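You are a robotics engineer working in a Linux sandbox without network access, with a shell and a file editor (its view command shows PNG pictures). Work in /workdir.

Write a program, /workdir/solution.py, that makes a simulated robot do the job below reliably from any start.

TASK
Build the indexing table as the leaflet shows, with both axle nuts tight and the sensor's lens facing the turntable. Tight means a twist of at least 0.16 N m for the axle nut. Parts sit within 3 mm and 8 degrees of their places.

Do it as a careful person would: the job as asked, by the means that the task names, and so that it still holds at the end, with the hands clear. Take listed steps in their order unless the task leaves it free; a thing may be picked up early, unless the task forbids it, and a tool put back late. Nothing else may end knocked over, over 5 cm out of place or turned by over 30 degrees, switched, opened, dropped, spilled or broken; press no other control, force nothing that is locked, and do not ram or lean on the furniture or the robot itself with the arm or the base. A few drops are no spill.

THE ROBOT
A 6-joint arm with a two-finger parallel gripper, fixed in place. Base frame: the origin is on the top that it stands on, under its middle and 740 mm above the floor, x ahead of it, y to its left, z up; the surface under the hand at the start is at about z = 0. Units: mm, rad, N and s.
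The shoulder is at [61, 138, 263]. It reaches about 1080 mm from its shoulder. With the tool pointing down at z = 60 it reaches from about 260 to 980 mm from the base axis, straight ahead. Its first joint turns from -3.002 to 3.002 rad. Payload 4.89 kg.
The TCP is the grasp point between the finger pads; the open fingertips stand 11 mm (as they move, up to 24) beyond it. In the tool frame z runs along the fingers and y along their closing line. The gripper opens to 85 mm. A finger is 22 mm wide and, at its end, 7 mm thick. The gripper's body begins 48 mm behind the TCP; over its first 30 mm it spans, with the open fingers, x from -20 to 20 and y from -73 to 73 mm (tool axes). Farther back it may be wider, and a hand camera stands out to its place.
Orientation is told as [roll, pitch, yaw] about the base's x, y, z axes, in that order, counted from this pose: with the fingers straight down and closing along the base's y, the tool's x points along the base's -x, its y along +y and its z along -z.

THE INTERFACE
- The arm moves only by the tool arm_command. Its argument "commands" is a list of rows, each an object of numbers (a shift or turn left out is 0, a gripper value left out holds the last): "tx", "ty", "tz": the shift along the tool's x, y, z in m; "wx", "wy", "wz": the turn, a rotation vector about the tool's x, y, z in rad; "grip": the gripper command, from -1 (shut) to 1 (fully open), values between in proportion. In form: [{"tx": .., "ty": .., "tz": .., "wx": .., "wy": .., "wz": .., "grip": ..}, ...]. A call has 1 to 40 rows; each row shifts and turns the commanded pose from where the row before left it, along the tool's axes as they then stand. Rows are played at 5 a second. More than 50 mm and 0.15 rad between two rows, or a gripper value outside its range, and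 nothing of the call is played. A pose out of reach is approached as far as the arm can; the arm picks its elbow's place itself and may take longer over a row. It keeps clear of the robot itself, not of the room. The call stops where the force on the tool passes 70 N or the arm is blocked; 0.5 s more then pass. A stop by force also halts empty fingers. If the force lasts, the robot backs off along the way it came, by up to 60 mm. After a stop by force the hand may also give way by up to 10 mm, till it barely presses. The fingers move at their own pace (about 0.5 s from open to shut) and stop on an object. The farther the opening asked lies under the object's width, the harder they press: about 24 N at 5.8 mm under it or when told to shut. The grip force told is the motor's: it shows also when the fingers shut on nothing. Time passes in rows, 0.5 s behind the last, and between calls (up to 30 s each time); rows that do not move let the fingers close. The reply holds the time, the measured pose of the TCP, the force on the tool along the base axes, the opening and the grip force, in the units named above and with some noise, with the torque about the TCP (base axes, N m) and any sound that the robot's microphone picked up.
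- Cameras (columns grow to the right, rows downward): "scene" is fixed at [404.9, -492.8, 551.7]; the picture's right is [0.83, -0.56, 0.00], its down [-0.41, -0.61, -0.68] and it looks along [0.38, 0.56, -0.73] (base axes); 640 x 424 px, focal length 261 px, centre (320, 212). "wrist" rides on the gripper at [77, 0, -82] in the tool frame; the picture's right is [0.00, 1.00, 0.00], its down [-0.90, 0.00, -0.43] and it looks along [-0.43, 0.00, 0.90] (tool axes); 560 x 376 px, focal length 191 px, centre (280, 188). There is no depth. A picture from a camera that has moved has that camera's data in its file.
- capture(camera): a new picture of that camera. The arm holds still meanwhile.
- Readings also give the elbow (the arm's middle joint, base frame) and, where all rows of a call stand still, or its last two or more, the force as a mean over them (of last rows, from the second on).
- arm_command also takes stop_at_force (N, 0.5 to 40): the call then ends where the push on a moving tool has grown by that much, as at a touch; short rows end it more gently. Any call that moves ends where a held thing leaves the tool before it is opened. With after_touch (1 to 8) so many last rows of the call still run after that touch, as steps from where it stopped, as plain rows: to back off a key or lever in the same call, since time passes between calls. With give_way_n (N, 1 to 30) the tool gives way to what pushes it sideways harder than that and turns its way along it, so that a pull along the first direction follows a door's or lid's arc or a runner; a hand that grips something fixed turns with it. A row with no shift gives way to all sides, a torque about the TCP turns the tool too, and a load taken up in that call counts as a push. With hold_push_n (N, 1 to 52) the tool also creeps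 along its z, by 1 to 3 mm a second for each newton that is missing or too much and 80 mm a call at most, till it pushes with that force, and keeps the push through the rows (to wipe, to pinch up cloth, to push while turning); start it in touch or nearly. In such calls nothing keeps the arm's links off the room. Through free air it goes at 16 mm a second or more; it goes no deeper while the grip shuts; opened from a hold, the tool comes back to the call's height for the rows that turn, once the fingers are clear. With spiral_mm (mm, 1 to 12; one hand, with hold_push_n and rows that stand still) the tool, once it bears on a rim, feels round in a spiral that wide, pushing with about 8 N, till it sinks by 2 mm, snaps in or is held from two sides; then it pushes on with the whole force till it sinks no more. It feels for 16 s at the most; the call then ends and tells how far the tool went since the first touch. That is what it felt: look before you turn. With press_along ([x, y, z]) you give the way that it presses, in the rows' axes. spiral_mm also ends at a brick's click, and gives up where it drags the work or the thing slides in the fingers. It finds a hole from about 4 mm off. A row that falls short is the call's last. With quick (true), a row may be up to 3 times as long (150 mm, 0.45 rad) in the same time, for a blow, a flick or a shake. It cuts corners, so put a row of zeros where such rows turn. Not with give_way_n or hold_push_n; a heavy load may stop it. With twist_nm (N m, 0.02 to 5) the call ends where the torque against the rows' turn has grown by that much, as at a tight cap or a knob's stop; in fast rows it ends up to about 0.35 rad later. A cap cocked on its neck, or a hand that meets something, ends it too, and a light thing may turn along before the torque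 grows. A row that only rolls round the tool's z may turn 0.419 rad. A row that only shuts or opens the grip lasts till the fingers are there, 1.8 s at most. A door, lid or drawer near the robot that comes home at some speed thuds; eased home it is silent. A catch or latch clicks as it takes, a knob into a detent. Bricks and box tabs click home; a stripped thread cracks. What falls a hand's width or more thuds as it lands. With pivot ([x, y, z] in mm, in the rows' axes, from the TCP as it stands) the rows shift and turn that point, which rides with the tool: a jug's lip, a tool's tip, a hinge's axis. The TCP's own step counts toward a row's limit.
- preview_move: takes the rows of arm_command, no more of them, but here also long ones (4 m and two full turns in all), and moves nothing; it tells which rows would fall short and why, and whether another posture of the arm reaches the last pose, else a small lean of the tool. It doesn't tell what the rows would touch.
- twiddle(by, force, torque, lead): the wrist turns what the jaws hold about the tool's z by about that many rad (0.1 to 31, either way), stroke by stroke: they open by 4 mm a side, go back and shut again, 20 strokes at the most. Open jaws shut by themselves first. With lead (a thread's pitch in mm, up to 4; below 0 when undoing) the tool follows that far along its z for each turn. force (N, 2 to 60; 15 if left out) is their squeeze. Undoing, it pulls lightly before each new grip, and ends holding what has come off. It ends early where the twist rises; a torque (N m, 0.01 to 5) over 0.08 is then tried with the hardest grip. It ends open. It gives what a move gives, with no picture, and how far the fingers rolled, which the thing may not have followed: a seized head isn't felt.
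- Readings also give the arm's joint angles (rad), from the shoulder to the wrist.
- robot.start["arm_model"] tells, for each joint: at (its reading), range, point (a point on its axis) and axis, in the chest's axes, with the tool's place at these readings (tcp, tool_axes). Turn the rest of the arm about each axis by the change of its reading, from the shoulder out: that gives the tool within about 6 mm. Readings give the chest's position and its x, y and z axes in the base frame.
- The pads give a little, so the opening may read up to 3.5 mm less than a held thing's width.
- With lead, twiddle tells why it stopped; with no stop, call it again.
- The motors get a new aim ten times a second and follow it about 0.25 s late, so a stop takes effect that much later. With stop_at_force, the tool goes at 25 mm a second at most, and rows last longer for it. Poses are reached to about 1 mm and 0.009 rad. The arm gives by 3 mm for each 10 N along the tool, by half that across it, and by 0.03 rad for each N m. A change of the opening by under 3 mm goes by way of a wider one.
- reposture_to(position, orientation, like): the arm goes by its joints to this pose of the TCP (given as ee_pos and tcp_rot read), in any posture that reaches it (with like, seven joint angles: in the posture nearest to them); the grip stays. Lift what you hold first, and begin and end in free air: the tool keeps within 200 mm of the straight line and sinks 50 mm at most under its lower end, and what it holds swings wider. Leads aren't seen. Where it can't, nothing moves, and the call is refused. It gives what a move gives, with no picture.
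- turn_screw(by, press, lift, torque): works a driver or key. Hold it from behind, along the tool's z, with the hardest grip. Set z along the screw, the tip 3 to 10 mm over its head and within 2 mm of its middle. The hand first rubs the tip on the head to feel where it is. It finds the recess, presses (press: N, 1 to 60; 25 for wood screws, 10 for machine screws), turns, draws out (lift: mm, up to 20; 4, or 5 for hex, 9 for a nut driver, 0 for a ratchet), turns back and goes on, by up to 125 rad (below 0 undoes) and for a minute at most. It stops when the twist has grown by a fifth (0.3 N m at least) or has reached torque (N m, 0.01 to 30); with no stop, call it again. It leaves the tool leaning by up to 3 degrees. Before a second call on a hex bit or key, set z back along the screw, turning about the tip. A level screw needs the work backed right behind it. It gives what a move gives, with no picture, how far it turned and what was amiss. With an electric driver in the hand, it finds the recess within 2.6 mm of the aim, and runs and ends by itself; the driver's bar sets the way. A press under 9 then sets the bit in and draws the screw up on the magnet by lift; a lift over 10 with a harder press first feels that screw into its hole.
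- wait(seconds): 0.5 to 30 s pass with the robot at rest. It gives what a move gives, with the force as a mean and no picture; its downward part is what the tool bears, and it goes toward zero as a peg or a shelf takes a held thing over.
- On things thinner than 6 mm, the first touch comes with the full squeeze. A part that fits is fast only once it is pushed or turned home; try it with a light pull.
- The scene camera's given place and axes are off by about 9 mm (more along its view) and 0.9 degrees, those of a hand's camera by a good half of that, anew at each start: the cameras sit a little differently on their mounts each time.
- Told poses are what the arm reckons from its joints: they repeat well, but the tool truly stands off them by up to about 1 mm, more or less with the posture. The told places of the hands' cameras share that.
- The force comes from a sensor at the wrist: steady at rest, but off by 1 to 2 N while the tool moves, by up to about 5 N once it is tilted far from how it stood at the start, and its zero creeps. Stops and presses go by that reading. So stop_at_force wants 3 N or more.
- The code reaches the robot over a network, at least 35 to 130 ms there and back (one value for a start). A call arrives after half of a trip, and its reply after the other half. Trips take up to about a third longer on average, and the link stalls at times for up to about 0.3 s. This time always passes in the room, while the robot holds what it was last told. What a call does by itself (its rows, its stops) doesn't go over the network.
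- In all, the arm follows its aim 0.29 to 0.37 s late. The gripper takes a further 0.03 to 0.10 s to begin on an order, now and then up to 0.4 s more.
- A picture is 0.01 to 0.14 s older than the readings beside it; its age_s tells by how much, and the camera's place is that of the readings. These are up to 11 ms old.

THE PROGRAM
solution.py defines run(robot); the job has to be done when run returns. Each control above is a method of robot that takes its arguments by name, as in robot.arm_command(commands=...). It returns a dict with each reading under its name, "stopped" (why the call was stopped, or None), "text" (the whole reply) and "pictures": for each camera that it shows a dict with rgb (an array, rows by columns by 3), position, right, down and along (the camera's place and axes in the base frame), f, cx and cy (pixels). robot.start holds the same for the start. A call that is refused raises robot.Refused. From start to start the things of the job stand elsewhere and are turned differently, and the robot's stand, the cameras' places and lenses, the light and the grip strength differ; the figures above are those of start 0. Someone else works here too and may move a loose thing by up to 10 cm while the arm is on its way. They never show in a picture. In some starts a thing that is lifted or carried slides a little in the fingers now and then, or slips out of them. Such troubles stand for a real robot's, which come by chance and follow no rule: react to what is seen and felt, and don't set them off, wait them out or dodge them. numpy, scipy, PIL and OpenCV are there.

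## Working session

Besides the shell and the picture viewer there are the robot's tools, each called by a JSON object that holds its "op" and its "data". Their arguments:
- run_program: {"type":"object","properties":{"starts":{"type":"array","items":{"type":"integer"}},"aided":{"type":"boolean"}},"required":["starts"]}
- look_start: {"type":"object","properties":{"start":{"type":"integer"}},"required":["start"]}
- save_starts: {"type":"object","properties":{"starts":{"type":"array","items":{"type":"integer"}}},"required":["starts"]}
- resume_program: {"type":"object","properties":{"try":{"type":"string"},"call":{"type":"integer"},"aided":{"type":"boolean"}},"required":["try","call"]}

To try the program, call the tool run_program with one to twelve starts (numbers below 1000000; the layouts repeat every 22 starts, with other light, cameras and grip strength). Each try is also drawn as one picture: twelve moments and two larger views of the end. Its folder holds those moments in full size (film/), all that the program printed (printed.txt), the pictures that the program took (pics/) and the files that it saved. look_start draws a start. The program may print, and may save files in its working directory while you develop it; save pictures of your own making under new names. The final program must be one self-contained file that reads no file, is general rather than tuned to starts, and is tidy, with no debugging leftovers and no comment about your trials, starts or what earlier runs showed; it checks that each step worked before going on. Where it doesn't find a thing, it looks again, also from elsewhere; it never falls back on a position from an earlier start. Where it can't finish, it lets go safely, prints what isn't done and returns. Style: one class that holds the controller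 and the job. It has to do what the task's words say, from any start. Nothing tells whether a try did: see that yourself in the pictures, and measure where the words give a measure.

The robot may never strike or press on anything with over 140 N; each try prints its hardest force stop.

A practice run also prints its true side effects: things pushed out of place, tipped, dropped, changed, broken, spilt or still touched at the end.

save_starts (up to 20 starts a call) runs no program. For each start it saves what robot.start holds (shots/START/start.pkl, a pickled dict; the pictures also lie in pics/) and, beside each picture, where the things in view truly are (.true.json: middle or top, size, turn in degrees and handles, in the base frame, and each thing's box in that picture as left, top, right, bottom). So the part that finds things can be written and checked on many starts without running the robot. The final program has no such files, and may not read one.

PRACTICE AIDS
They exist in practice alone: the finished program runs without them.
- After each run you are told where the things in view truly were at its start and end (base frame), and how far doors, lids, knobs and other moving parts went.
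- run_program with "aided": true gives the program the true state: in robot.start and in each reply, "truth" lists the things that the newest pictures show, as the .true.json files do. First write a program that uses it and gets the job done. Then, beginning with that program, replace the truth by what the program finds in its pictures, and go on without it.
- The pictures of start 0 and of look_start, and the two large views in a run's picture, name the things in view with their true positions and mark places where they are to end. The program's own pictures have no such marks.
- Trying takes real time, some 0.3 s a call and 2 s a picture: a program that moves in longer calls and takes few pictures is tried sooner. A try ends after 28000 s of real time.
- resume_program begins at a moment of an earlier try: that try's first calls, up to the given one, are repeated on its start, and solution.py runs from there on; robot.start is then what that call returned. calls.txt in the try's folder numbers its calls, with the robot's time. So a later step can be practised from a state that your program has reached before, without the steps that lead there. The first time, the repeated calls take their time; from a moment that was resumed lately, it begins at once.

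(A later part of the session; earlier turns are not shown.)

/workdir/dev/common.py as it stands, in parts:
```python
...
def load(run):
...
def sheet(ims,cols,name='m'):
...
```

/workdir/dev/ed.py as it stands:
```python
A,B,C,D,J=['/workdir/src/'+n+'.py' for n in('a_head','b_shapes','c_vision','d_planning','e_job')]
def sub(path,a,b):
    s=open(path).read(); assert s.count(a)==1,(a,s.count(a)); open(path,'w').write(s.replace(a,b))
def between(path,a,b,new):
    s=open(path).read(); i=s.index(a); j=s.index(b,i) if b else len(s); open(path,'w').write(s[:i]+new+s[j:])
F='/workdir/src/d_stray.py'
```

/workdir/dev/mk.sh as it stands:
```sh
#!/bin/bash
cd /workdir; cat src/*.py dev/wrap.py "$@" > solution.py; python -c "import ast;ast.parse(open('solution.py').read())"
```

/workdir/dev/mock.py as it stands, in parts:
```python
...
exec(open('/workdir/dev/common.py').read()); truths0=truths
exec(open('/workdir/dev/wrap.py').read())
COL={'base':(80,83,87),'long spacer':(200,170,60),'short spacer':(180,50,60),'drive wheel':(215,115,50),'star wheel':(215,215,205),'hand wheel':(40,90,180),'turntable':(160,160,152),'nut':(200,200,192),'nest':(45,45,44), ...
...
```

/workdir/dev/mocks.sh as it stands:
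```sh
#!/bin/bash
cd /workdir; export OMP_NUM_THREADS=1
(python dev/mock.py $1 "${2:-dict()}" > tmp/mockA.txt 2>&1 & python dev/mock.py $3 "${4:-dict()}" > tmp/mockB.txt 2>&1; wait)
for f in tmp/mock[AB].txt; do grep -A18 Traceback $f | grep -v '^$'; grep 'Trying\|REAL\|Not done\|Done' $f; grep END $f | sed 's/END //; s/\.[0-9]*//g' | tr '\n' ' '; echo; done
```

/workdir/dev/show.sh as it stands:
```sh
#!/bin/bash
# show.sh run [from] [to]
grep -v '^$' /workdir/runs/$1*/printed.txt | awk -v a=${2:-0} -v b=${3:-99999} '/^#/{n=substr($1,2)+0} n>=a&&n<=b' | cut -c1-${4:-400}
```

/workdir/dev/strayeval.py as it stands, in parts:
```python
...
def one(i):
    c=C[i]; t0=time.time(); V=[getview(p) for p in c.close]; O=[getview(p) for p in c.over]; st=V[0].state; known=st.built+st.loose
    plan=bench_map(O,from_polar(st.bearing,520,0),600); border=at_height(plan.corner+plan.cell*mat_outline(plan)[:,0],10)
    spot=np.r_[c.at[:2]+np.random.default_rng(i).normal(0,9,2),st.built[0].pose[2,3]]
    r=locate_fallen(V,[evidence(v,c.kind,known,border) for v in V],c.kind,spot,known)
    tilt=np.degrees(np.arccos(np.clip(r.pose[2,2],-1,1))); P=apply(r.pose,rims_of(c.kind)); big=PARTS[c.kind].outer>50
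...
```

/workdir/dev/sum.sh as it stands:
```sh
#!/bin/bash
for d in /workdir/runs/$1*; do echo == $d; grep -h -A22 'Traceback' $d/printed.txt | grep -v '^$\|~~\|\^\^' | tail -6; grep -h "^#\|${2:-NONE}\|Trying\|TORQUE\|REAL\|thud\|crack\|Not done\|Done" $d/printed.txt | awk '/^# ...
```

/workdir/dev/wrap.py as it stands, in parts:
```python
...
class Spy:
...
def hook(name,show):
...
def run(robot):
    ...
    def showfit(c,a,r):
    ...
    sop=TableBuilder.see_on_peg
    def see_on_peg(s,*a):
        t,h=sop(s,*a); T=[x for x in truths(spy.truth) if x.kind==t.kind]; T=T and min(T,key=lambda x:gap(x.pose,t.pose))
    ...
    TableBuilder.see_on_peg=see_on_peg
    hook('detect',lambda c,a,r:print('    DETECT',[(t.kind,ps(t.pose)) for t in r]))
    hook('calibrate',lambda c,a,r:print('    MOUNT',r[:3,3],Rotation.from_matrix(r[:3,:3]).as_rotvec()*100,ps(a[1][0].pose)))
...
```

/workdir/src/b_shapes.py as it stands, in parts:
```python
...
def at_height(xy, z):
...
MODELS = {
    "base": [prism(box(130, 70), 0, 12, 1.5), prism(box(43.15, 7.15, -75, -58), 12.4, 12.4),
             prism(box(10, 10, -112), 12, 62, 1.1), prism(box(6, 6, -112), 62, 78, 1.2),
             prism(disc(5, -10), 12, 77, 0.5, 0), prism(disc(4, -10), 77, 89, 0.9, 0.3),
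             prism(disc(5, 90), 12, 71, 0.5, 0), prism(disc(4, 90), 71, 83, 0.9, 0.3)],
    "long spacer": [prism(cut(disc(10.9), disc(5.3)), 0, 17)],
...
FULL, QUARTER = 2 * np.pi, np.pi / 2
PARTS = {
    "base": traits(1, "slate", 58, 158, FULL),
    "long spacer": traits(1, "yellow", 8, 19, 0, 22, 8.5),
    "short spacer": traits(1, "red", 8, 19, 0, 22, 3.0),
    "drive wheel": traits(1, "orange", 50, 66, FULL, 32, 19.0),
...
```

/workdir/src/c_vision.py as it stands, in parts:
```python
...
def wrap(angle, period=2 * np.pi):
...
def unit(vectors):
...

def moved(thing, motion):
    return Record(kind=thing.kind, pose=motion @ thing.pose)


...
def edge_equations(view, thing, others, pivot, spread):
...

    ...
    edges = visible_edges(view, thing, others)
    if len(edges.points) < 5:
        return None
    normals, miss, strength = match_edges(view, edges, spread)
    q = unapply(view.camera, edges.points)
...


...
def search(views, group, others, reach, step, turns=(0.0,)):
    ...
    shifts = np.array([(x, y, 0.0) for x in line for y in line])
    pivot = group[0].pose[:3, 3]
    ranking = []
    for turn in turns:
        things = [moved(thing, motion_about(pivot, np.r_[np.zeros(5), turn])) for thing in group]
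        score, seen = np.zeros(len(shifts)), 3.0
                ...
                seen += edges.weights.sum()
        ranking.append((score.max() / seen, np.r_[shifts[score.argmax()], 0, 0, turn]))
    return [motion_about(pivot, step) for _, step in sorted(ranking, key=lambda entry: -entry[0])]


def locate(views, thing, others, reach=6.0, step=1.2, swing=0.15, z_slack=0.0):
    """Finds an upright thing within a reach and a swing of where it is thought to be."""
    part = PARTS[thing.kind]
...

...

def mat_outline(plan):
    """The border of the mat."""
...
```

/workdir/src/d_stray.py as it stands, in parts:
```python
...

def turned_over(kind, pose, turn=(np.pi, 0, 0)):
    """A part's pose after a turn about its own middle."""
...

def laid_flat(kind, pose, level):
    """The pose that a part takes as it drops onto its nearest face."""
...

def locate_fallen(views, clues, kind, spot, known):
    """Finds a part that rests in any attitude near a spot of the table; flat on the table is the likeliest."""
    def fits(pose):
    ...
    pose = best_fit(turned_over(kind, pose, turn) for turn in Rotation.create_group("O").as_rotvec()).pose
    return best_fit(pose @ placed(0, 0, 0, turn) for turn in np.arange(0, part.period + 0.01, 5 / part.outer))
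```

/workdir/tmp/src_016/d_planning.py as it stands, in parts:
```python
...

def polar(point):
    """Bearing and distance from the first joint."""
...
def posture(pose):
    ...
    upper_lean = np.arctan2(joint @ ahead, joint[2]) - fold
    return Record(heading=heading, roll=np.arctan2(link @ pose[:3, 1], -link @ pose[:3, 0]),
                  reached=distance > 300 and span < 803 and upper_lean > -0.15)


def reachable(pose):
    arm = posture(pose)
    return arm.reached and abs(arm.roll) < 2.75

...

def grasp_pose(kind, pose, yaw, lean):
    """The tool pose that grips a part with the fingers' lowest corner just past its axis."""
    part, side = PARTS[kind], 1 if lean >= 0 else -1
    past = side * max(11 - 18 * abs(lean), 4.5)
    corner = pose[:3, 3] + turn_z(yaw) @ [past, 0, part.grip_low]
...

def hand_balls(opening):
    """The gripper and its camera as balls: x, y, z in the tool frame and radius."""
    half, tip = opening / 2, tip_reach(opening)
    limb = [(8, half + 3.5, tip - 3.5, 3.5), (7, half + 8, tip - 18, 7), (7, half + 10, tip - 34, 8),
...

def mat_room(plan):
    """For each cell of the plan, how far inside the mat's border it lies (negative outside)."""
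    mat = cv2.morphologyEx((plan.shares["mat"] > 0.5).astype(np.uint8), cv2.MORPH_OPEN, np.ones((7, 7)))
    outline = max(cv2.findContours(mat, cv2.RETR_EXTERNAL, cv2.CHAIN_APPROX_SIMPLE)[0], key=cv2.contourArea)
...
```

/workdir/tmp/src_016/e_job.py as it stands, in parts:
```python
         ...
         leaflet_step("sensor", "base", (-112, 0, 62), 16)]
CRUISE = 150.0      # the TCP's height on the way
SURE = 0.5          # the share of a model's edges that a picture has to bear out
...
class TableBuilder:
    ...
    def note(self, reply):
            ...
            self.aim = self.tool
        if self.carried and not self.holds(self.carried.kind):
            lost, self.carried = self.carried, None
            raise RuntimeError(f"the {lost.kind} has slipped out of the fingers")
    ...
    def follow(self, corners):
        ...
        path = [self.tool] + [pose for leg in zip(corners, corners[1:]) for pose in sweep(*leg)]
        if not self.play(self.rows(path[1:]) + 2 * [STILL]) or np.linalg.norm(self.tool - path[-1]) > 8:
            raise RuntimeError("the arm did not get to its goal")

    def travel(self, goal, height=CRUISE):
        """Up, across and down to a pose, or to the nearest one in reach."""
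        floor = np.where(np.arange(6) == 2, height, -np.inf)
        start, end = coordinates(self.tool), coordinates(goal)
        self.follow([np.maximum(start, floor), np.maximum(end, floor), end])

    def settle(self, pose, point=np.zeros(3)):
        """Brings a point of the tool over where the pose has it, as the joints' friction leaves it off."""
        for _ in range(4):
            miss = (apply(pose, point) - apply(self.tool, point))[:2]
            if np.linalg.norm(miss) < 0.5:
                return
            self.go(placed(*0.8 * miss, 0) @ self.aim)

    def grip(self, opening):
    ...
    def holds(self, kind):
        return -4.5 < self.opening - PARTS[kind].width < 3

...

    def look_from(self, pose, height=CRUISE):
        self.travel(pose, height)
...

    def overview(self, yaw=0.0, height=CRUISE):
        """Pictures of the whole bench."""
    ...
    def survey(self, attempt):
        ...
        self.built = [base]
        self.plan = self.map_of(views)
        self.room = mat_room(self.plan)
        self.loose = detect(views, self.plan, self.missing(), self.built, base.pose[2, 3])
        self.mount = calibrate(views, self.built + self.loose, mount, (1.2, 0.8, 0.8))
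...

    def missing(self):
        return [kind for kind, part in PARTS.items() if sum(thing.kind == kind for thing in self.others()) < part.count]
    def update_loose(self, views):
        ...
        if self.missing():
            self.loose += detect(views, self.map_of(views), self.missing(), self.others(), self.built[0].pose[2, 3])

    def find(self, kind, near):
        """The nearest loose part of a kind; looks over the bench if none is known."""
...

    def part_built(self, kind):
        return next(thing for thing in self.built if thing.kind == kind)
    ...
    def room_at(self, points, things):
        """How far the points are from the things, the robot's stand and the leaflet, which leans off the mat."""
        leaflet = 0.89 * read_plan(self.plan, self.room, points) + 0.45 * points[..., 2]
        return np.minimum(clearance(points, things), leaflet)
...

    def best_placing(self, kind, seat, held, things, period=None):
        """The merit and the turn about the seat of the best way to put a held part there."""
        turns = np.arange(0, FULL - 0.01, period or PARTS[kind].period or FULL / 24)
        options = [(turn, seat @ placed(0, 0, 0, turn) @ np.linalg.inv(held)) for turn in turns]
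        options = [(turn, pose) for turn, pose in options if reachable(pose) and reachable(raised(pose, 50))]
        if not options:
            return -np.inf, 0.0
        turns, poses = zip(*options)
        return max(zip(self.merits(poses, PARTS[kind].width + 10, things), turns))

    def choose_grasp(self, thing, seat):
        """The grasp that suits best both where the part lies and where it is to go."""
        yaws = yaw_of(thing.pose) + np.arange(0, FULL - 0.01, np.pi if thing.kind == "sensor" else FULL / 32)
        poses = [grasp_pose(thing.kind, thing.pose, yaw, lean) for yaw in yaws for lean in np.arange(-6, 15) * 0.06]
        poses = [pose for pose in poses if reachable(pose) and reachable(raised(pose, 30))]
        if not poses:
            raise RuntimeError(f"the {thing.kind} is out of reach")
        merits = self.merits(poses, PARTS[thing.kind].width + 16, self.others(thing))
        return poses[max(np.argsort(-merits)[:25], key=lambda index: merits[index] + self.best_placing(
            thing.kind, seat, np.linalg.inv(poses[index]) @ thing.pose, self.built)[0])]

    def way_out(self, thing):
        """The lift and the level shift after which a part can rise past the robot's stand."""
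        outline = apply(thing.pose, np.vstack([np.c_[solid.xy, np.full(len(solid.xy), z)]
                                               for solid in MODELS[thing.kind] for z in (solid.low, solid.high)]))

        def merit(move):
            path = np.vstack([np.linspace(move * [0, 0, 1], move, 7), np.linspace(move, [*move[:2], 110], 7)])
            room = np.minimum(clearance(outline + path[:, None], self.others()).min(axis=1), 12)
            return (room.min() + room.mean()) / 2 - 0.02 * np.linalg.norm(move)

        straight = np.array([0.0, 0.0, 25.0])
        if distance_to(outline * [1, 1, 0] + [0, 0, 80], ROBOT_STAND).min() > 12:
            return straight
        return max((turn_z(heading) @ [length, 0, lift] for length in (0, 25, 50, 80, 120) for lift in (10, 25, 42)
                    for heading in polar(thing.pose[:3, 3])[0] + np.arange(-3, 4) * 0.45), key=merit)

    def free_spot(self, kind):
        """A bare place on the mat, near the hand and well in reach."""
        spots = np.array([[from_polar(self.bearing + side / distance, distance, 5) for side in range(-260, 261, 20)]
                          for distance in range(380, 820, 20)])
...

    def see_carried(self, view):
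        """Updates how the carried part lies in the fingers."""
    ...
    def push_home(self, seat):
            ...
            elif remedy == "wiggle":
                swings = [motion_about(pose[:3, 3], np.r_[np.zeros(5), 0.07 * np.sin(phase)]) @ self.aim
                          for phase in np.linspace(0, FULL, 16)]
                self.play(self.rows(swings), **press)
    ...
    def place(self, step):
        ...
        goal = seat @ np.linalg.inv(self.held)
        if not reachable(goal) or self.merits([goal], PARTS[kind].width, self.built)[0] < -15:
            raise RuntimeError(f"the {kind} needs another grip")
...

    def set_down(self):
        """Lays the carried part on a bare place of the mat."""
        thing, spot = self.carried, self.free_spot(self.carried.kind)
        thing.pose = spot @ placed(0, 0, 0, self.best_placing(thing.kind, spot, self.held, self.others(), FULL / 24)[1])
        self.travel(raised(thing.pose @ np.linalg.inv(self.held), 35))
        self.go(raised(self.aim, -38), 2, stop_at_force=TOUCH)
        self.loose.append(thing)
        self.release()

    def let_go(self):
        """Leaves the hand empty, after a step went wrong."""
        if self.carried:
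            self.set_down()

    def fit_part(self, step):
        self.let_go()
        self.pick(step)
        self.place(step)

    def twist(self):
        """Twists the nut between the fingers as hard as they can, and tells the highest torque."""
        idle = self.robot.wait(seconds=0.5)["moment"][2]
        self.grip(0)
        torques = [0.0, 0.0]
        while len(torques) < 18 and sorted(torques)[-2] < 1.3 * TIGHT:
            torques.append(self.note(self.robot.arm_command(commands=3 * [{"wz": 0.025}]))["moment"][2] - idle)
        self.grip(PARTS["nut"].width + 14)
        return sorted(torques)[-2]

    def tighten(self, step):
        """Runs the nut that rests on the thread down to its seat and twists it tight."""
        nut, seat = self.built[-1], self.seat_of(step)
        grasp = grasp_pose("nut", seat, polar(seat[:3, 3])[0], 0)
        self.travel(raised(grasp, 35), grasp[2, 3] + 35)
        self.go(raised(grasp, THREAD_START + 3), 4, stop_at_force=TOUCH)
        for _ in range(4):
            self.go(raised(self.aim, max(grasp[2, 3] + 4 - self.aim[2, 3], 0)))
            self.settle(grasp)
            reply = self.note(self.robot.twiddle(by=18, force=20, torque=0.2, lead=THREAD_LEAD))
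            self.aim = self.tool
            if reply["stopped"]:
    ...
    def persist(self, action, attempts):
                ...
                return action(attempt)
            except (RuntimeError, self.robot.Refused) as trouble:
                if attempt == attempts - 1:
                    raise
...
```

```bash
cd /workdir && python - <<'E'
exec(open('dev/ed.py').read())
# ---- geometry helpers
sub(C,'''def moved(thing, motion):''','''def spin(pose, angle):
    """The motion that turns a pose about the upright line through it."""
    return motion_about(pose[:3, 3], np.r_[np.zeros(5), angle])


def upright(pose):
    return pose[2, 2] > np.cos(0.04)


def moved(thing, motion):''')
sub(C,'''    pivot = group[0].pose[:3, 3]
    ranking = []''','''    ranking = []''')
sub(C,'''moved(thing, motion_about(pivot, np.r_[np.zeros(5), turn]))''','''moved(thing, spin(group[0].pose, turn))''')
sub(C,'''np.r_[shifts[score.argmax()], 0, 0, turn]))
    return [motion_about(pivot, step) for _, step in sorted''','''placed(*shifts[score.argmax()]) @ spin(group[0].pose, turn)))
    return [motion for _, motion in sorted''')
sub(C,'"""Finds an upright thing within','"""Finds a thing within')
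sub(C,'''    if len(edges.points) < 5:
        return None
    normals, miss''','''    if len(edges.points) < 5:
        return None
    normals, miss''')
between(C,'def mat_outline',None,'''def mat_of(plan):
    """The mat's border, and for each cell of the plan how far inside that it lies."""
    green = cv2.morphologyEx((plan.shares["mat"] > 0.5).astype(np.uint8), cv2.MORPH_OPEN, np.ones((7, 7)))
    outline = max(cv2.findContours(green, cv2.RETR_EXTERNAL, cv2.CHAIN_APPROX_SIMPLE)[0], key=cv2.contourArea)
    inside = cv2.drawContours(np.zeros_like(green), [outline], -1, 1, -1)
    cells = cv2.distanceTransform(inside, cv2.DIST_L2, 5) - cv2.distanceTransform(1 - inside, cv2.DIST_L2, 5)
    return Record(plan=plan, border=at_height(plan.corner + plan.cell * outline[:, 0], 10), room=plan.cell * cells)
''')
# ---- planning
s=open(D).read(); open(D,'w').write(s[:s.index('\n\ndef mat_room')])
sub(D,'''def polar(point):''','''def backed_off(grasp, distance):
    """A pose from which the open fingers slide down along what they are to grip."""
    return placed(*distance * unit([0, 0, 1] - grasp[2, 1] * grasp[:3, 1])) @ grasp


def polar(point):''')
sub(D,'''    return Record(heading=heading, roll=np.arctan2(link @ pose[:3, 1], -link @ pose[:3, 0]),
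                  reached=distance > 300 and span < 803 and upper_lean > -0.15)''','''    return Record(heading=heading, roll=np.arctan2(link @ pose[:3, 1], -link @ pose[:3, 0]),
                  lowest=min(wrist[2], joint[2] + SHOULDER[2]),
                  reached=distance > 300 and span < 803 and upper_lean > -0.15 and polar(pose[:3, 3])[1] > 140)''')
sub(D,'''arm.reached and abs(arm.roll) < 2.75''','''arm.reached and abs(arm.roll) < 2.75 and arm.lowest > 125''')
between(D,'''    past = side * max''','''

def hand_balls''','''    past = side * np.interp(abs(lean), (0, 0.36, 0.7, 1.1), (11, 4.5, 4.5, 2))
    corner = turn_z(yaw) @ [past, 0, part.grip_low]
    return pose @ tool_pose(corner, yaw, lean) @ placed(side * 11, 0, -tip_reach(part.width))


def grasps(thing, table_z):
    """The ways to grip a part; for one that is upside down, those that leave room for a quarter turn."""
    kind, pose, leans = thing.kind, thing.pose, np.arange(-6, 15 if upright(thing.pose) else 19) * 0.06
    if pose[2, 2] < -0.4:
        pose, leans = turned_over(kind, pose), [-0.5]
    yaws = np.arange(4) * QUARTER if kind == "sensor" else np.arctan2(pose[2, 1], pose[2, 0]) + np.arange(32) * FULL / 32
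    if kind == "sensor" and abs(pose[2, 1]) < 0.5:
        yaws = yaws[::2]  # spares the lens
    tips = np.array([(x, y * (PARTS[kind].width / 2 + 7), tip_reach(PARTS[kind].width)) for x in (-11, 11) for y in (-1, 1)])
    poses = (grasp_pose(kind, pose, yaw, lean) for yaw in yaws for lean in leans)
    return [pose for pose in poses
            if apply(pose, tips)[:, 2].min() > table_z + 1 and reachable(pose) and reachable(raised(pose, 30))]
''')
s=open(F).read(); i=s.index('def turned_over'); j=s.index('def laid_flat'); blk=s[i:j]; open(F,'w').write(s[:i]+s[j:])
sub(D,'def grasp_pose',blk+'def grasp_pose')
sub(F,'spot, known):\n    """Finds a part that rests','spot, built):\n    """Finds a part that rests')
s=open(F).read(); i=s.index('def locate_fallen'); open(F,'w').write(s[:i]+s[i:].replace('known','built'))
sub(F,'''    return best_fit(pose @ placed(0, 0, 0, turn) for turn in np.arange(0, part.period + 0.01, 5 / part.outer))
''','''    if kind in REVERSIBLE and pose[:3, 2] @ (SHOULDER + [0, 0, 1500] - pose[:3, 3]) < 0:
        pose = turned_over(kind, pose)
    return best_fit(pose @ placed(0, 0, 0, turn) for turn in np.arange(0, part.period + 0.01, 5 / part.outer))
''')
open(B,'a').write('REVERSIBLE = ("long spacer", "short spacer", "hand wheel")\n')
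# ---- job
between(J,'''        if self.carried and not self.holds''','''            lost, self''','''        if self.carried and self.opening < 8:
''')
between(J,'''        if not self.play(self.rows(path[1:])''','''    def settle''','''        if not self.play(self.rows(path[1:]) + 2 * [STILL]) or np.linalg.norm(self.tool - path[-1]) > 8:
            self.go(self.aim @ placed(0, 0, -40), 4, stop_at_force=TOUCH)
            raise RuntimeError("the arm did not get to its goal")

    def cruise(self):
        """The TCP's height on the way: over everything, also with what hangs from the hand."""
        top = max((apply(thing.pose, rims_of(thing.kind))[:, 2].max() for thing in self.others()), default=90)
        hang = -(rims_of(self.carried.kind) @ (self.tool @ self.held)[2, :3]).min() if self.carried else 0
        return top + hang + HEADROOM

    def travel(self, goal, height=None):
        """Up, across and down to a pose, or to the nearest one in reach."""
        floor = np.where(np.arange(6) == 2, self.cruise() if height is None else height, -np.inf)
        start, end = coordinates(self.tool), coordinates(goal)
        self.follow([np.maximum(start, floor), np.maximum(end, floor), end])

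''')
sub(J,'''CRUISE = 150.0      # the TCP's height on the way''','''HEADROOM = 61.0     # how far the TCP keeps over things on its way''')
sub(J,'''PARTS[kind].width < 3''','''PARTS[kind].width < 5''')
sub(J,'''def look_from(self, pose, height=CRUISE)''','''def look_from(self, pose, height=None)''')
sub(J,'''def overview(self, yaw=0.0, height=CRUISE)''','''def overview(self, yaw=0.0, height=200)''')
sub(J,'''        self.plan = self.map_of(views)
        self.room = mat_room(self.plan)
        self.loose = detect(views, self.plan,''','''        self.mat = mat_of(self.map_of(views))
        self.loose = detect(views, self.mat.plan,''')
sub(J,'read_plan(self.plan, self.room, points)','read_plan(self.mat.plan, self.mat.room, points)')
sub(J,'''    def missing(self):''','''    def forget(self, thing):
        self.loose = [other for other in self.loose if other is not thing]

    def table_z(self):
        return self.built[0].pose[2, 3]

    def missing(self):''')
sub(J,'self.others(), self.built[0].pose[2, 3])','self.others(), self.table_z())')
between(J,'''    def find(self''','''    def part_built''','''    def inspect(self, kind, spot):
        """Looks from four sides how a part lies near a spot."""
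        (bearing, distance), height = polar(spot), 100 + 1.4 * PARTS[kind].outer
        views = [self.look_from(tool_pose(from_polar(bearing, max(distance + out, 300), height), bearing + yaw, lean))
                 for yaw, out, lean in ((-1.5, 0, 0), (0, 0, 0.1), (0, 100, 0.5), (1.5, 0, 0))]
        clues = [evidence(view, kind, self.others(), self.mat.border) for view in views]
        return locate_fallen(views, clues, kind, np.r_[spot, self.table_z()], self.built)

    def hunt(self, kind, views, more_spots):
        """Looks for a missing part, which may lie in any attitude and on top of other things."""
        known = self.others()
        self.see_built(best_views(views, self.built[0].pose), [])
        self.update_loose(views)
        spots = []
        for thing in self.others(*known):
            if thing.kind == kind:
                self.forget(thing)
                spots.append(thing.pose[:2, 3])
        spots += fallen_spots(views, lambda view: evidence(view, kind, self.others(), self.mat.border),
                              kind, self.built[0].pose[:2, 3])
        best = Record(quality=0.0)
        for spot in spots + more_spots:
            if best.quality < SURE:
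                best = max(best, self.inspect(kind, spot), key=lambda found: found.quality)
        if best.quality > 0.35:
            self.loose.append(Record(kind=kind, pose=best.pose))

    def find(self, step):
        """The loose part to take for a step.  One that is missing or has fallen comes first."""
        pegs = [self.seat_of(other)[:2, 3] for other in STEPS[6:] if self.parts_built(other.onto)]
        for yaw, more_spots in ((0.0, []), (-0.9, pegs), (0.7, [])):
            if step.kind in self.missing():
                self.hunt(step.kind, self.overview(yaw), more_spots)
        found = [thing for thing in self.loose if thing.kind == step.kind]
        if not found:
            raise LookupError(f"the {step.kind} is not to be seen")
        return min(found, key=lambda thing: (thing.pose[2, 3] < self.table_z() + 4, gap(thing.pose, self.seat_of(step))))

''')
between(J,'''    def part_built''','''    def see_on_peg''','''    def parts_built(self, *kinds):
        return [thing for thing in self.built if thing.kind in kinds]

    def seat_of(self, step):
        return self.parts_built(step.onto)[0].pose @ placed(*step.seat)

    def see_built(self, views, others):
        """Updates where the assembly stands and how its wheels are turned."""
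        for grid, enough in (((3, 1), 0.4), ((120, 4, np.arange(-12, 13) * 0.05), 0.6)):
            start = search(views, self.built, others, *grid)[0]
            found = fit(views, self.built, others, (9, 9, 0.1, 0, 0, 0.01), start)
            if found.quality > enough:
                break
        else:
            raise RuntimeError("the assembly is not where it was")
        for thing in self.built:
            thing.pose = found.motion @ thing.pose
        for wheel in self.parts_built("drive wheel", "star wheel", "hand wheel", "turntable"):
            group = [wheel] + (self.parts_built("nest") if wheel.kind == "turntable" else [])
            around = self.others(*group) + others
            found = fit(views, group, around, (0.5, 0.5, 0, 0, 0, 0.02), spreads=(3, 2, 1.3, 0.9, 0.8))
            if found.quality < 0.7 and wheel.kind in ("drive wheel", "hand wheel"):
                spun = locate(views, wheel, around, 0, 1.2, FULL)
                found = spun if spun.quality > found.quality + 0.1 and spun.seen > 0.7 * found.seen else found
            if found.quality > SURE and found.seen > 25:
                motion = spin(wheel.pose, yaw_of(found.motion))
                for thing in group:
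                    thing.pose = motion @ thing.pose

''')
between(J,'''    def best_placing''','''    def see_carried''','''    def best_placing(self, kind, seat, held, things, period=None):
        """The merit and the turn about the seat of the best way to put a held part there."""
        turns = np.arange(0, FULL - 0.01, period or PARTS[kind].period or FULL / 24)
        options = [(turn, spin(seat, turn) @ seat @ np.linalg.inv(held)) for turn in turns]
        options = [(turn, pose) for turn, pose in options if reachable(pose) and reachable(raised(pose, 50))]
        if not options:
            return -np.inf, 0.0
        turns, poses = zip(*options)
        return max(zip(self.merits(poses, PARTS[kind].width + 10, things), turns))

    def choose_grasp(self, thing, seat):
        """The grasp that suits best both where the part lies and where it is to go."""
        poses = grasps(thing, self.table_z())
        if not poses:
            raise RuntimeError(f"the {thing.kind} is out of reach")
        merits = self.merits(poses, PARTS[thing.kind].width + 16, self.others(thing))
        return poses[max(np.argsort(-merits)[:25], key=lambda index: merits[index] + self.best_placing(
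            thing.kind, seat, np.linalg.inv(poses[index]) @ thing.pose, self.built)[0])]

    def way_out(self, thing):
        """The lift and the level shift after which a part can rise past whatever juts out over it."""
        rims = apply(thing.pose, rims_of(thing.kind))

        def merit(move):
            path = np.vstack([np.linspace(move * [0, 0, 1], move, 7), np.linspace(move, [*move[:2], 110], 7)])
            room = np.minimum(clearance(rims + path[:, None], self.others()).min(axis=1), 12)
            return (room.min() + room.mean()) / 2 - 0.02 * np.linalg.norm(move)

        rise = rims + np.arange(4, 90, 2)[:, None, None] * [0, 0, 1]
        if distance_to(rise, ROBOT_STAND).min() > 12 and clearance(rise, self.built[1:]).min() > -2:
            return np.array([0.0, 0.0, 25.0])
        return max((turn_z(heading) @ [length, 0, lift] for length in (0, 25, 50, 80, 120) for lift in (3, 10, 25, 42)
                    for heading in polar(thing.pose[:3, 3])[0] + np.arange(14) * FULL / 14), key=merit)

    def free_spots(self, kind):
        """Bare places on the mat that are near the hand and well in reach, with their merits; best first."""
        spots = np.array([[from_polar(self.bearing + side / distance, distance, 5) for side in range(-270, 271, 30)]
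                          for distance in range(380, 820, 30)])
        crank = Record(kind="drive wheel", pose=self.built[0].pose @ placed(90, 0, 0))
        room = np.minimum(self.room_at(spots, self.others() + [crank]) - PARTS[kind].outer, 35)
        merits = (room - 0.02 * np.linalg.norm(spots - self.tool[:3, 3], axis=2)).ravel()
        return [(merits[index], placed(*spots.reshape(-1, 3)[index, :2], self.table_z()))
                for index in np.argsort(-merits)[:60]]

    # ---- handling

    def pick(self, thing, seat):
        """Takes a part in the fingers, in a way that suits its seat, and lifts it."""
        kind, part = thing.kind, PARTS[thing.kind]
        swing, enough = (FULL, SURE) if upright(thing.pose) else (0, 0.25)
        grasp = self.choose_grasp(thing, seat)
        self.travel(backed_off(grasp, max(125 - grasp[2, 3], 55)))
        self.grip(part.width + 16)
        above = self.look()
        found = locate([above], thing, self.others(thing), swing=swing)
        if found.quality < enough:
            self.forget(thing)
            if upright(thing.pose):
                self.update_loose([above])
            raise RuntimeError(f"the {kind} is no longer where it was")
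        thing.pose, grasp = found.pose, found.motion @ grasp
        if abs(yaw_of(found.motion)) > 0.2:
            raise RuntimeError(f"the {kind} has been turned")
        self.follow([coordinates(backed_off(grasp, 45))])
        if not self.go(grasp, 4.5, stop_at_force=TOUCH) and self.tool[2, 3] > grasp[2, 3] + 2:
            self.update_loose([above] + self.overview())
            raise RuntimeError(f"something is in the way of the fingers at the {kind}")
        beside = self.look()
        found = locate([above, beside], thing, self.others(thing), 2, 1, 0, z_slack=part.outer / 70)
        if fit([beside], [thing], self.others(thing), np.zeros(6), found.motion).quality < enough - 0.1:
            raise RuntimeError(f"the {kind} is not between the fingers")
        thing.pose, grasp = found.pose, found.motion @ grasp
        if np.linalg.norm(grasp[:3, 3] - self.tool[:3, 3]) > 1.5:
            self.go(placed(*grasp[:3, 3] - self.tool[:3, 3]) @ self.aim, 2, stop_at_force=TOUCH)
        self.grip(0)
        self.forget(thing)
        if not self.holds(kind):
            self.grip(part.width + 16)
            raise RuntimeError(f"the fingers missed the {kind}")
        found = locate([self.look()], thing, self.others(), 3, 1, 0)
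        self.held = np.linalg.inv(self.tool) @ (found.pose if found.quality > SURE else thing.pose)
        self.carried = thing
        move = self.way_out(thing)
        self.go(raised(self.aim, move[2]), 10)
        if move[:2].any():
            self.follow([coordinates(placed(*move[:2], 0) @ self.aim)])

''')
sub(J,'''[motion_about(pose[:3, 3], np.r_[np.zeros(5), 0.07 * np.sin(phase)]) @ self.aim
                          for phase in np.linspace(0, FULL, 16)]''','''[spin(pose, 0.07 * np.sin(phase)) @ self.aim for phase in np.linspace(0, FULL, 16)]''')
sub(J,'''        if not reachable(goal) or self.merits([goal], PARTS[kind].width, self.built)[0] < -15:''','''        if gap(goal, self.tool) > 25 or not reachable(goal) or self.merits([goal], PARTS[kind].width, self.built)[0] < -15:''')
between(J,'''    def set_down''','''    def twist''','''    def set_down(self):
        """Lays the carried part on a bare place of the mat: upright or, if the hand cannot lean so far, on its side."""
        thing, options = self.carried, []
        lean = wrap(np.arctan2(self.held[0, 2], -self.held[2, 2]) - 0.35, QUARTER) + 0.35
        for merit, spot in self.free_spots(thing.kind):
            rest = laid_flat(thing.kind, frame(spot[:3, 3], (tool_pose(0, 0, lean) @ self.held)[:3, :3]), spot[2, 3])
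            ease, turn = self.best_placing(thing.kind, rest, self.held, self.others(), FULL / 24)
            options.append((merit + ease, spin(rest, turn) @ rest))
        thing.pose = max(options, key=lambda option: option[0])[1]
        self.travel(raised(thing.pose @ np.linalg.inv(self.held), 45))
        self.go(raised(self.aim, -53), 2.5, stop_at_force=TOUCH)
        self.loose.append(thing)
        self.release()

    def move_aside(self, thing):
        self.pick(thing, self.free_spots(thing.kind)[0][1])
        self.set_down()

    def make_room(self, step):
        """Moves the loose parts that this step's part would cover or shut in."""
        seat = self.seat_of(step)
        for thing in [thing for thing in self.loose if thing.kind != step.kind]:
            x, y, _ = unapply(seat, apply(thing.pose, rims_of(thing.kind))).T
            if min(solid.shape(x, y).min() for solid in MODELS[step.kind]) < 20:
                self.move_aside(thing)

    def square_up(self):
        """Turns the drive wheel back to where the leaflet has it, if a knock has spun it."""
        wheels, base = self.parts_built("drive wheel", "hand wheel"), self.built[0]
        for _ in range(6 if wheels else 0):
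            back = np.clip(wrap(yaw_of(base.pose) - yaw_of(wheels[0].pose)), -0.8, 0.8)
            if abs(back) < 0.07:
                return
            kind, hub = wheels[-1].kind, placed(*wheels[-1].pose[:3, 3])
            grasp = grasp_pose(kind, hub, self.bearing + wrap(yaw_of(base.pose) - self.bearing, np.pi) - back / 2, 0)
            self.travel(raised(grasp, 60))
            self.grip(PARTS[kind].width + 10)
            if not self.go(grasp, 4, stop_at_force=TOUCH):
                raise RuntimeError(f"something is in the way of the fingers at the {kind}")
            self.grip(0)
            self.go(spin(hub, back) @ self.aim, twist_nm=0.5)
            motion = spin(hub, yaw_of(self.tool) - yaw_of(grasp))
            for wheel in wheels:
                wheel.pose = motion @ wheel.pose
            self.release()
            self.see_built([self.look_from(placed(*turn_z(self.bearing) @ [50, -60, 0]) @ raised(grasp, 100))], [])

    def tidy_up(self):
        """Leaves the hand empty and the assembly in order, whatever went wrong before."""
        if self.carried:
            self.set_down()
        if self.built:
            self.square_up()

    def fit_part(self, step):
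        self.tidy_up()
        thing = self.find(step)
        for _ in range(6):
            if upright(thing.pose):
                break
            self.move_aside(thing)
            if upright(thing.pose):
                self.forget(thing)
                thing = self.find(step)
        else:
            raise RuntimeError(f"the {step.kind} does not stand up")
        self.make_room(step)
        self.pick(thing, self.seat_of(step))
        self.place(step)

''')
sub(J,'''grasp_pose("nut", seat, polar''','''grasp_pose("nut", placed(*seat[:3, 3]), polar''')
sub(J,'''        self.let_go()
        self.travel(tool_pose(from_polar(self.bearing, 560''','''        self.tidy_up()
        self.travel(tool_pose(from_polar(self.bearing, 560''')
sub(J,'''        except (RuntimeError, self.robot.Refused) as trouble:
            print(f"Not done''','''        except (RuntimeError, LookupError, self.robot.Refused) as trouble:
            print(f"Not done''')
sub('dev/wrap.py',"hook('detect',","hook('locate_fallen',lambda c,a,r:showfit(c,[0,Record(kind=a[2],pose=placed(*a[3]))],r) or print('      axis',r.pose[:3,2]))\n    hook('detect',")
for f in('dev/strayeval.py',):
    sub(f,'border=at_height(plan.corner+plan.cell*mat_outline(plan)[:,0],10)','border=mat_of(plan).border'); sub(f,'c.kind,spot,known)','c.kind,spot,st.built)')
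E
time dev/mocks.sh 21 "" 16 "{6:drop(lambda s: frame([130,365,39],Rotation.from_euler('ZY',[.45,-.54]).as_matrix()))}"
```

```text
Done: the indexing table is built.
REAL 40.88945007324219 calls 289
base [0 0 0 y-0 t0] short spacer [91 -0 12 y-90 t0] long spacer [-9 0 12 y51 t0] drive wheel [90 0 22 y-0 t0] star wheel [-9 0 29 y-0 t0] turntable [-10 0 56 y-0 t0] hand wheel [90 0 56 y89 t0] nest [-9 50 62 y146 t0] nest [40 -0 62 y-116 t0] nest [-60 0 62 y47 t0] nest [-9 -50 62 y99 t0] sensor [-111 -0 62 y-0 t0] nut [90 -0 71 y52 t0] nut [-9 -0 77 y-44 t0] 
Trying again: the turntable has slipped out of the fingers.
Done: the indexing table is built.
REAL 67.22756242752075 calls 332
base [0 0 0 y0 t0] short spacer [91 0 12 y-164 t0] long spacer [-9 0 12 y61 t0] drive wheel [90 0 22 y0 t0] star wheel [-10 0 29 y0 t0] turntable [-10 0 56 y0 t0] hand wheel [90 0 56 y0 t0] nest [-60 -0 62 y117 t0] nest [40 0 62 y-128 t0] nest [-10 50 62 y100 t0] nest [-9 -50 62 y-32 t0] sensor [-112 0 62 y-0 t0] nut [90 0 71 y76 t0] nut [-9 -0 77 y-96 t0] 
real	1m8.665s
user	1m46.988s
sys	0m2.322s
```

```bash
cd /workdir && dev/mk.sh && cp -r src tmp/src_018
```

```text
(no output)
```

{"op": "run_program", "data": {"starts": [16,21], "aided": true}}

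```text
start 16: the program ran to its end; ended at 1016 s after 386 calls; force stops 0; side effects: none; picture: runs/018_start16/film.png
truly, at the start (base frame, mm): indexer base middle [200.0, 509.0, 45.0], turned 90.0 degrees; short spacer middle [136.0, 887.0, 5.0], turned -59.0 degrees; long spacer middle [300.0, 730.0, 9.0], turned 151.0 degrees; drive wheel middle [131.0, 751.0, 24.0], turned -119.0 degrees; star wheel middle [341.0, 253.0, 23.0], turned 91.0 degrees; turntable middle [123.0, 205.0, 10.0], turned 96.0 degrees; hand wheel middle [315.0, 898.0, 7.0], turned 103.0 degrees; workpiece nest middle [332.0, 380.0, 8.0], turned 162.0 degrees; workpiece nest middle [333.0, 575.0, 8.0], turned -39.0 degrees; workpiece nest middle [75.0, 536.0, 8.0], turned -65.0 degrees; workpiece nest middle [412.0, 543.0, 8.0], turned 102.0 degrees; optical sensor middle [208.0, 325.0, 14.0], turned -112.0 degrees; axle nut middle [400.0, 842.0, 7.0], turned 160.0 degrees; axle nut middle [383.0, 787.0, 7.0], turned 2.0 degrees
truly, at the end (base frame, mm): indexer base middle [199.0, 509.0, 45.0], turned 90.0 degrees; drive wheel middle [199.0, 610.0, 46.0], turned 90.0 degrees; turntable middle [199.0, 499.0, 66.0], turned 92.0 degrees; hand wheel middle [199.0, 599.0, 63.0], turned 90.0 degrees; workpiece nest middle [201.0, 449.0, 70.0], turned -166.0 degrees; workpiece nest middle [249.0, 501.0, 70.0], turned -52.0 degrees; workpiece nest middle [197.0, 549.0, 70.0], turned -123.0 degrees; workpiece nest middle [149.0, 497.0, 70.0], turned 103.0 degrees; optical sensor middle [200.0, 399.0, 76.0], turned 90.0 degrees; axle nut middle [199.0, 599.0, 78.0], turned -175.0 degrees; axle nut middle [199.0, 499.0, 84.0], turned 11.0 degrees; leaflet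 middle [-112.0, 464.0, 133.0], turned 89.0 degrees

start 21: the program ran to its end; ended at 198 s after 104 calls; force stops 0; side effects: none; picture: runs/018_start21/film.png
truly, at the start (base frame, mm): indexer base middle [488.0, 65.0, 45.0], turned 1.0 degrees; short spacer middle [636.0, -55.0, 5.0], turned -90.0 degrees; long spacer middle [662.0, 119.0, 9.0], turned 6.0 degrees; drive wheel middle [867.0, 220.0, 24.0], turned -162.0 degrees; star wheel middle [225.0, -45.0, 23.0], turned 24.0 degrees; turntable middle [212.0, 164.0, 10.0], turned 28.0 degrees; hand wheel middle [805.0, 39.0, 7.0], turned 65.0 degrees; workpiece nest middle [347.0, -105.0, 8.0], turned 176.0 degrees; workpiece nest middle [451.0, -78.0, 8.0], turned -161.0 degrees; workpiece nest middle [852.0, -64.0, 8.0], turned 48.0 degrees; workpiece nest middle [729.0, -19.0, 8.0], turned 174.0 degrees; optical sensor middle [674.0, 72.0, 14.0], turned -96.0 degrees; axle nut middle [637.0, -122.0, 7.0], turned 46.0 degrees; axle nut middle [629.0, 227.0, 7.0], turned 39.0 degrees; leaflet middle [456.0, 399.0, 133.0], turned 1.0 degrees
truly, at the end (base frame, mm): indexer base middle [488.0, 65.0, 45.0], turned 1.0 degrees; long spacer middle [478.0, 65.0, 21.0], turned 52.0 degrees; drive wheel middle [590.0, 65.0, 46.0], turned 1.0 degrees; star wheel middle [166.0, -31.0, 23.0], turned 24.0 degrees; turntable middle [212.0, 164.0, 10.0], turned 28.0 degrees; hand wheel middle [805.0, 39.0, 7.0], turned 65.0 degrees; workpiece nest middle [347.0, -105.0, 8.0], turned 176.0 degrees; workpiece nest middle [451.0, -78.0, 8.0], turned -161.0 degrees; workpiece nest middle [852.0, -64.0, 8.0], turned 48.0 degrees; workpiece nest middle [729.0, -19.0, 8.0], turned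 174.0 degrees; optical sensor middle [736.0, 89.0, 14.0], turned 0.0 degrees; axle nut middle [637.0, -122.0, 7.0], turned 46.0 degrees; axle nut middle [629.0, 227.0, 7.0], turned 39.0 degrees
```

```bash
cd /workdir && dev/sum.sh 018 'FIT inspect'
```

```text
== /workdir/runs/018_start16
#193 TORQUE 0.21 -1.134558610225187
#239 TORQUE 0.21000000000000002 -0.36964153939256117
#320     TEXT moment: [-0.04, 0.01, 0.01] | joints allow a turn about the tool's z of: [1.745, -4.189] | heard: thud | stopped in row 17: the held thing left the tool; th
#320 Trying again: the sensor has slipped out of the fingers.
#337     FIT inspect sensor q0.64 n445 [190.11 354.12 11.42 y-161.4 t75.8] d[12.77  0.92 11.99] dy-161.4 TRUE [176.89 352.65 -4.00 y-161.0 t0.0] 74
#367     FIT inspect sensor q0.71 n275 [271.50 316.64 -0.45 y-150.0 t0.0] d[ 0.12 -0.01  0.09] dy-150.0 TRUE [270.73 316.00 0.00 y-150.0 t0.0] 0
#385 Done: the indexing table is built.
#386 REAL 985.3380942344666 calls 386
== /workdir/runs/018_start21
#100 Trying again: the star wheel is not between the fingers.
#103 Trying again: the star wheel is no longer where it was.
#103 Trying again: the star wheel is out of reach.
#103 Trying again: the star wheel is out of reach.
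#103 Trying again: the star wheel is out of reach.
#103 Not done: star wheel, hand wheel, turntable, nut, nut, nest, nest, nest, nest, sensor, because the star wheel is out of reach.
#104 REAL 177.6113269329071 calls 104
```

```bash
cd /workdir && dev/show.sh 018_start21 93 104 200; python - <<'E'
import cv2
a=cv2.imread('/workdir/runs/018_start21/film.png'); 
exec(open('/workdir/dev/common.py').read())
L=load('018_start21'); sheet([p['rgb'] for p in L[-3:]]+[cv2.resize(a[600:,:640,::-1],(560,376))],2)
E
```

```text
#93 t179 follow<travel<look_from n5  p[577.5, 5.8, 135.1] r[0.004, 0.003, 1.445] F[-0.8, 0.7, 0.4] M0.02 w42.0 g0.0 
#94 PIC 27 look<look_from<see_on_peg
    FIT see_built base q0.88 n184 [488.83 64.67 -1.78 y0.5 t0.0] d[0.19 0.24 0.01] dy0.1 TRUE [488.00 65.00 0.00 y1.0 t0.0] 0
    PEG drive wheel h0.19 [578.66 65.45 20.42 y0.4 t0.0] TRUE [578.60 64.80 22.00 y1.0 t0.0] 0
#95 t184 follow<travel<pick n18  p[236.3, -47.8, 125.5] r[-0.002, 0.539, -0.302] F[0.1, -0.3, 0.1] M0.04 w42.0 g0.0 
#96 t185 grip<pick<fit_part n2  p[236.3, -47.8, 125.5] r[-0.002, 0.539, -0.302] F[0.3, -0.1, 0.0] M0.07 w54.0 g0.3 
#97 PIC 28 look<pick<fit_part
    FIT pick star wheel q0.94 n109 [225.13 -45.19 -1.84 y23.6 t0.0] d[-0.59 -0.11  0.  ] dy-0.1 TRUE [225.00 -45.00 0.00 y24.0 t0.0] 0
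#98 t187 follow<pick<fit_part n4  p[230.1, -47.1, 79.6] r[0.0, 0.543, -0.302] F[0.3, -0.4, -0.3] M0.02 w54.0 g0.2 
#99 t190 go<pick<fit_part n12 {'stop_at_force': 7.0} p[230.2, -47.2, 33.8] r[-0.002, 0.543, -0.302] F[0.0, 0.4, -0.1] M0.09 w54.0 g0.1 
#100 PIC 29 look<pick<fit_part
    FIT pick star wheel q0.54 n210 [225.06 -45.18 -1.33 y23.6 t0.0] d[-0.08  0.01  0.51] dy0.0 TRUE [166.00 -31.00 0.00 y24.0 t0.0] 0
    FIT pick star wheel q0.09 n100 [225.06 -45.18 -1.33 y23.6 t0.0] d[-0.08  0.01  0.51] dy0.0 TRUE [166.00 -31.00 0.00 y24.0 t0.0] 0
Trying again: the star wheel is not between the fingers.
#101 t192 follow<travel<pick n8  p[235.0, -47.6, 125.4] r[-0.002, 0.539, -0.164] F[0.2, -0.1, 0.2] M0.04 w54.0 g0.1 
#102 t194 grip<pick<fit_part n2  p[235.1, -47.5, 125.4] r[-0.002, 0.539, -0.164] F[0.1, -0.3, 0.4] M0.02 w54.0 g0.1 
#103 PIC 30 look<pick<fit_part
    FIT pick star wheel q0.21 n120 [227.67 -46.00 -1.84 y-19.3 t0.0] d[ 2.54 -0.81  0.  ] dy-42.9 TRUE [166.00 -31.00 0.00 y24.0 t0.0] 0
    FIT still_there nest q0.00 n0 [448.74 -80.74 -1.84 y0.0 t0.0] d[-3. -3.  0.] dy0.0 TRUE [451.00 -78.00 0.00 y-161.0 t0.0] 0
    FIT still_there turntable q0.92 n182 [211.78 164.58 -1.84 y27.3 t0.0] d[-0.16  0.22 -0.  ] dy0.1 TRUE [212.00 164.00 0.00 y28.0 t0.0] 0
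    FIT still_there hand wheel q0.00 n0 [802.18 36.46 -1.84 y-24.5 t0.0] d[-3. -3.  0.] dy0.0 TRUE [805.00 39.00 0.00 y65.0 t0.0] 0
    FIT still_there nut q0.00 n0 [634.29 -125.09 -1.84 y0.0 t0.0] d[-3. -3.  0.] dy0.0 TRUE [637.00 -122.00 0.00 y46.0 t0.0] 0
    FIT still_there nut q0.00 n0 [626.86 224.11 -1.84 y0.0 t0.0] d[-3. -3.  0.] dy0.0 TRUE [629.00 227.00 0.00 y39.0 t0.0] 0
    FIT still_there nest q0.00 n0 [725.97 -21.90 -1.84 y0.0 t0.0] d[-3. -3.  0.] dy0.0 TRUE [729.00 -19.00 0.00 y174.0 t0.0] 0
    FIT still_there nest q0.00 n0 [344.93 -107.40 -1.84 y-0.0 t0.0] d[-3. -3.  0.] dy0.0 TRUE [347.00 -105.00 0.00 y176.0 t0.0] 0
    FIT still_there nest q0.00 n0 [849.18 -67.14 -1.84 y0.0 t0.0] d[-3. -3.  0.] dy0.0 TRUE [852.00 -64.00 0.00 y48.0 t0.0] 0
    FIT still_there sensor q0.00 n0 [731.05 86.73 -1.80 y0.4 t0.0] d[-3. -3.  0.] dy0.0 TRUE [734.00 89.00 0.00 y0.0 t0.0] 0
    DETECT [('star wheel', '[165.90 -31.00 -1.78 y23.9 t0.0]')]
Trying again: the star wheel is no longer where it was.
Trying again: the star wheel is out of reach.
Trying again: the star wheel is out of reach.
Trying again: the star wheel is out of reach.
Not done: star wheel, hand wheel, turntable, nut, nut, nest, nest, nest, nest, sensor, because the star wheel is out of reach.
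#104 t198 follow<travel<withdraw n13  p[619.3, -0.5, 240.1] r[0.002, 0.302, 0.0] F[-0.5, 0.5, 0.0] M0.07 w54.0 g0.1 
REAL 177.6113269329071 calls 104
```

View /workdir/tmp/m.png

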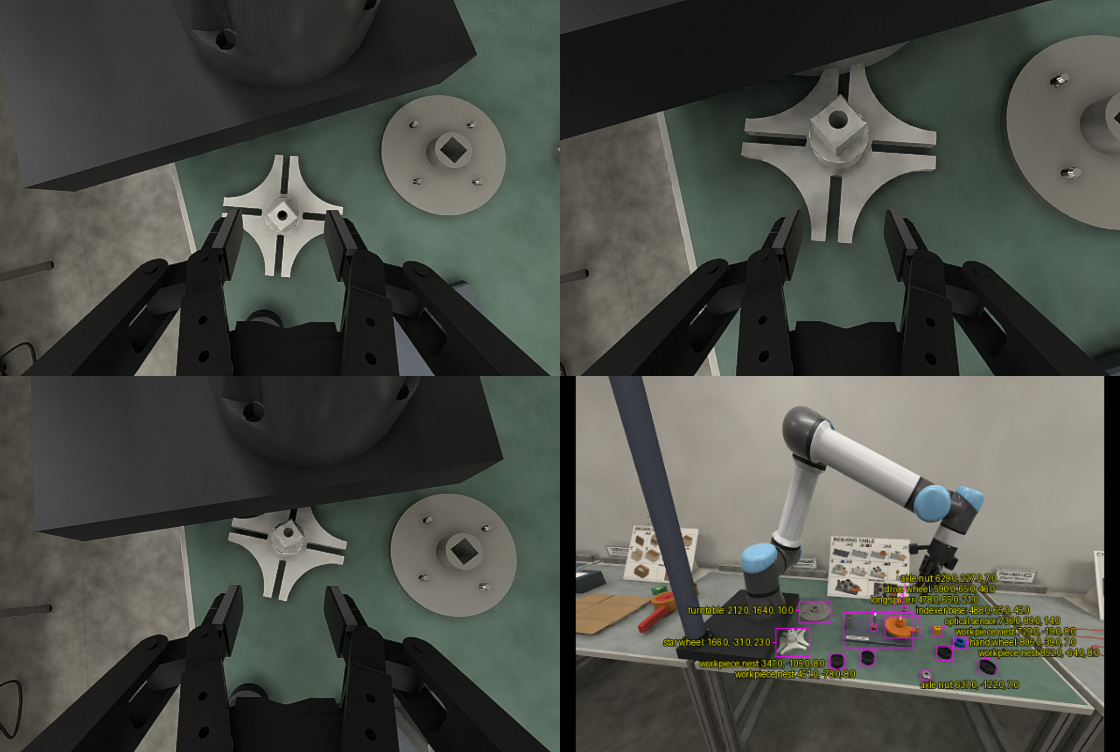

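```bash
cd /workdir && cat > dev/x_reach.py <<'E'
def DEVMAIN(job):
    import re
    r=job.robot.r; out=[]
    job.follow([coordinates(raised(job.tool,60))])
    for bearing in (-.6,-.28,0,.4,.9,1.3,1.57,1.9):
        job.travel(tool_pose(from_polar(bearing,380,300),bearing,.7),300) if bearing<1 else None
        home=job.tool.copy()
        for lean in (.5,.7,.9,1.1,1.25):
            line=[]
            for z in (28,70,125):
                job.aim=home; ds=np.arange(290,60,-8)
                path=[tool_pose(from_polar(bearing,380,300),bearing,.7),tool_pose(from_polar(bearing,320,z),bearing,lean)]+[tool_pose(from_polar(bearing,d,z),bearing,lean) for d in ds]
                rows=[]
                for P in path:
                    rows.append(dict(zip(("tx","ty","tz","wx","wy","wz"),np.r_[unapply(job.aim,P[:3,3])/1000,Rotation.from_matrix(job.aim[:3,:3].T@P[:3,:3]).as_rotvec()].tolist()))); job.aim=P
                t=r.preview_move(commands=rows)['text']; out.append((bearing,lean,z,t,path))
        job.aim=job.tool
    pickle.dump(out,open('reach.pkl','wb'))
E
dev/mk.sh dev/x_reach.py
```

```text
(no output)
```

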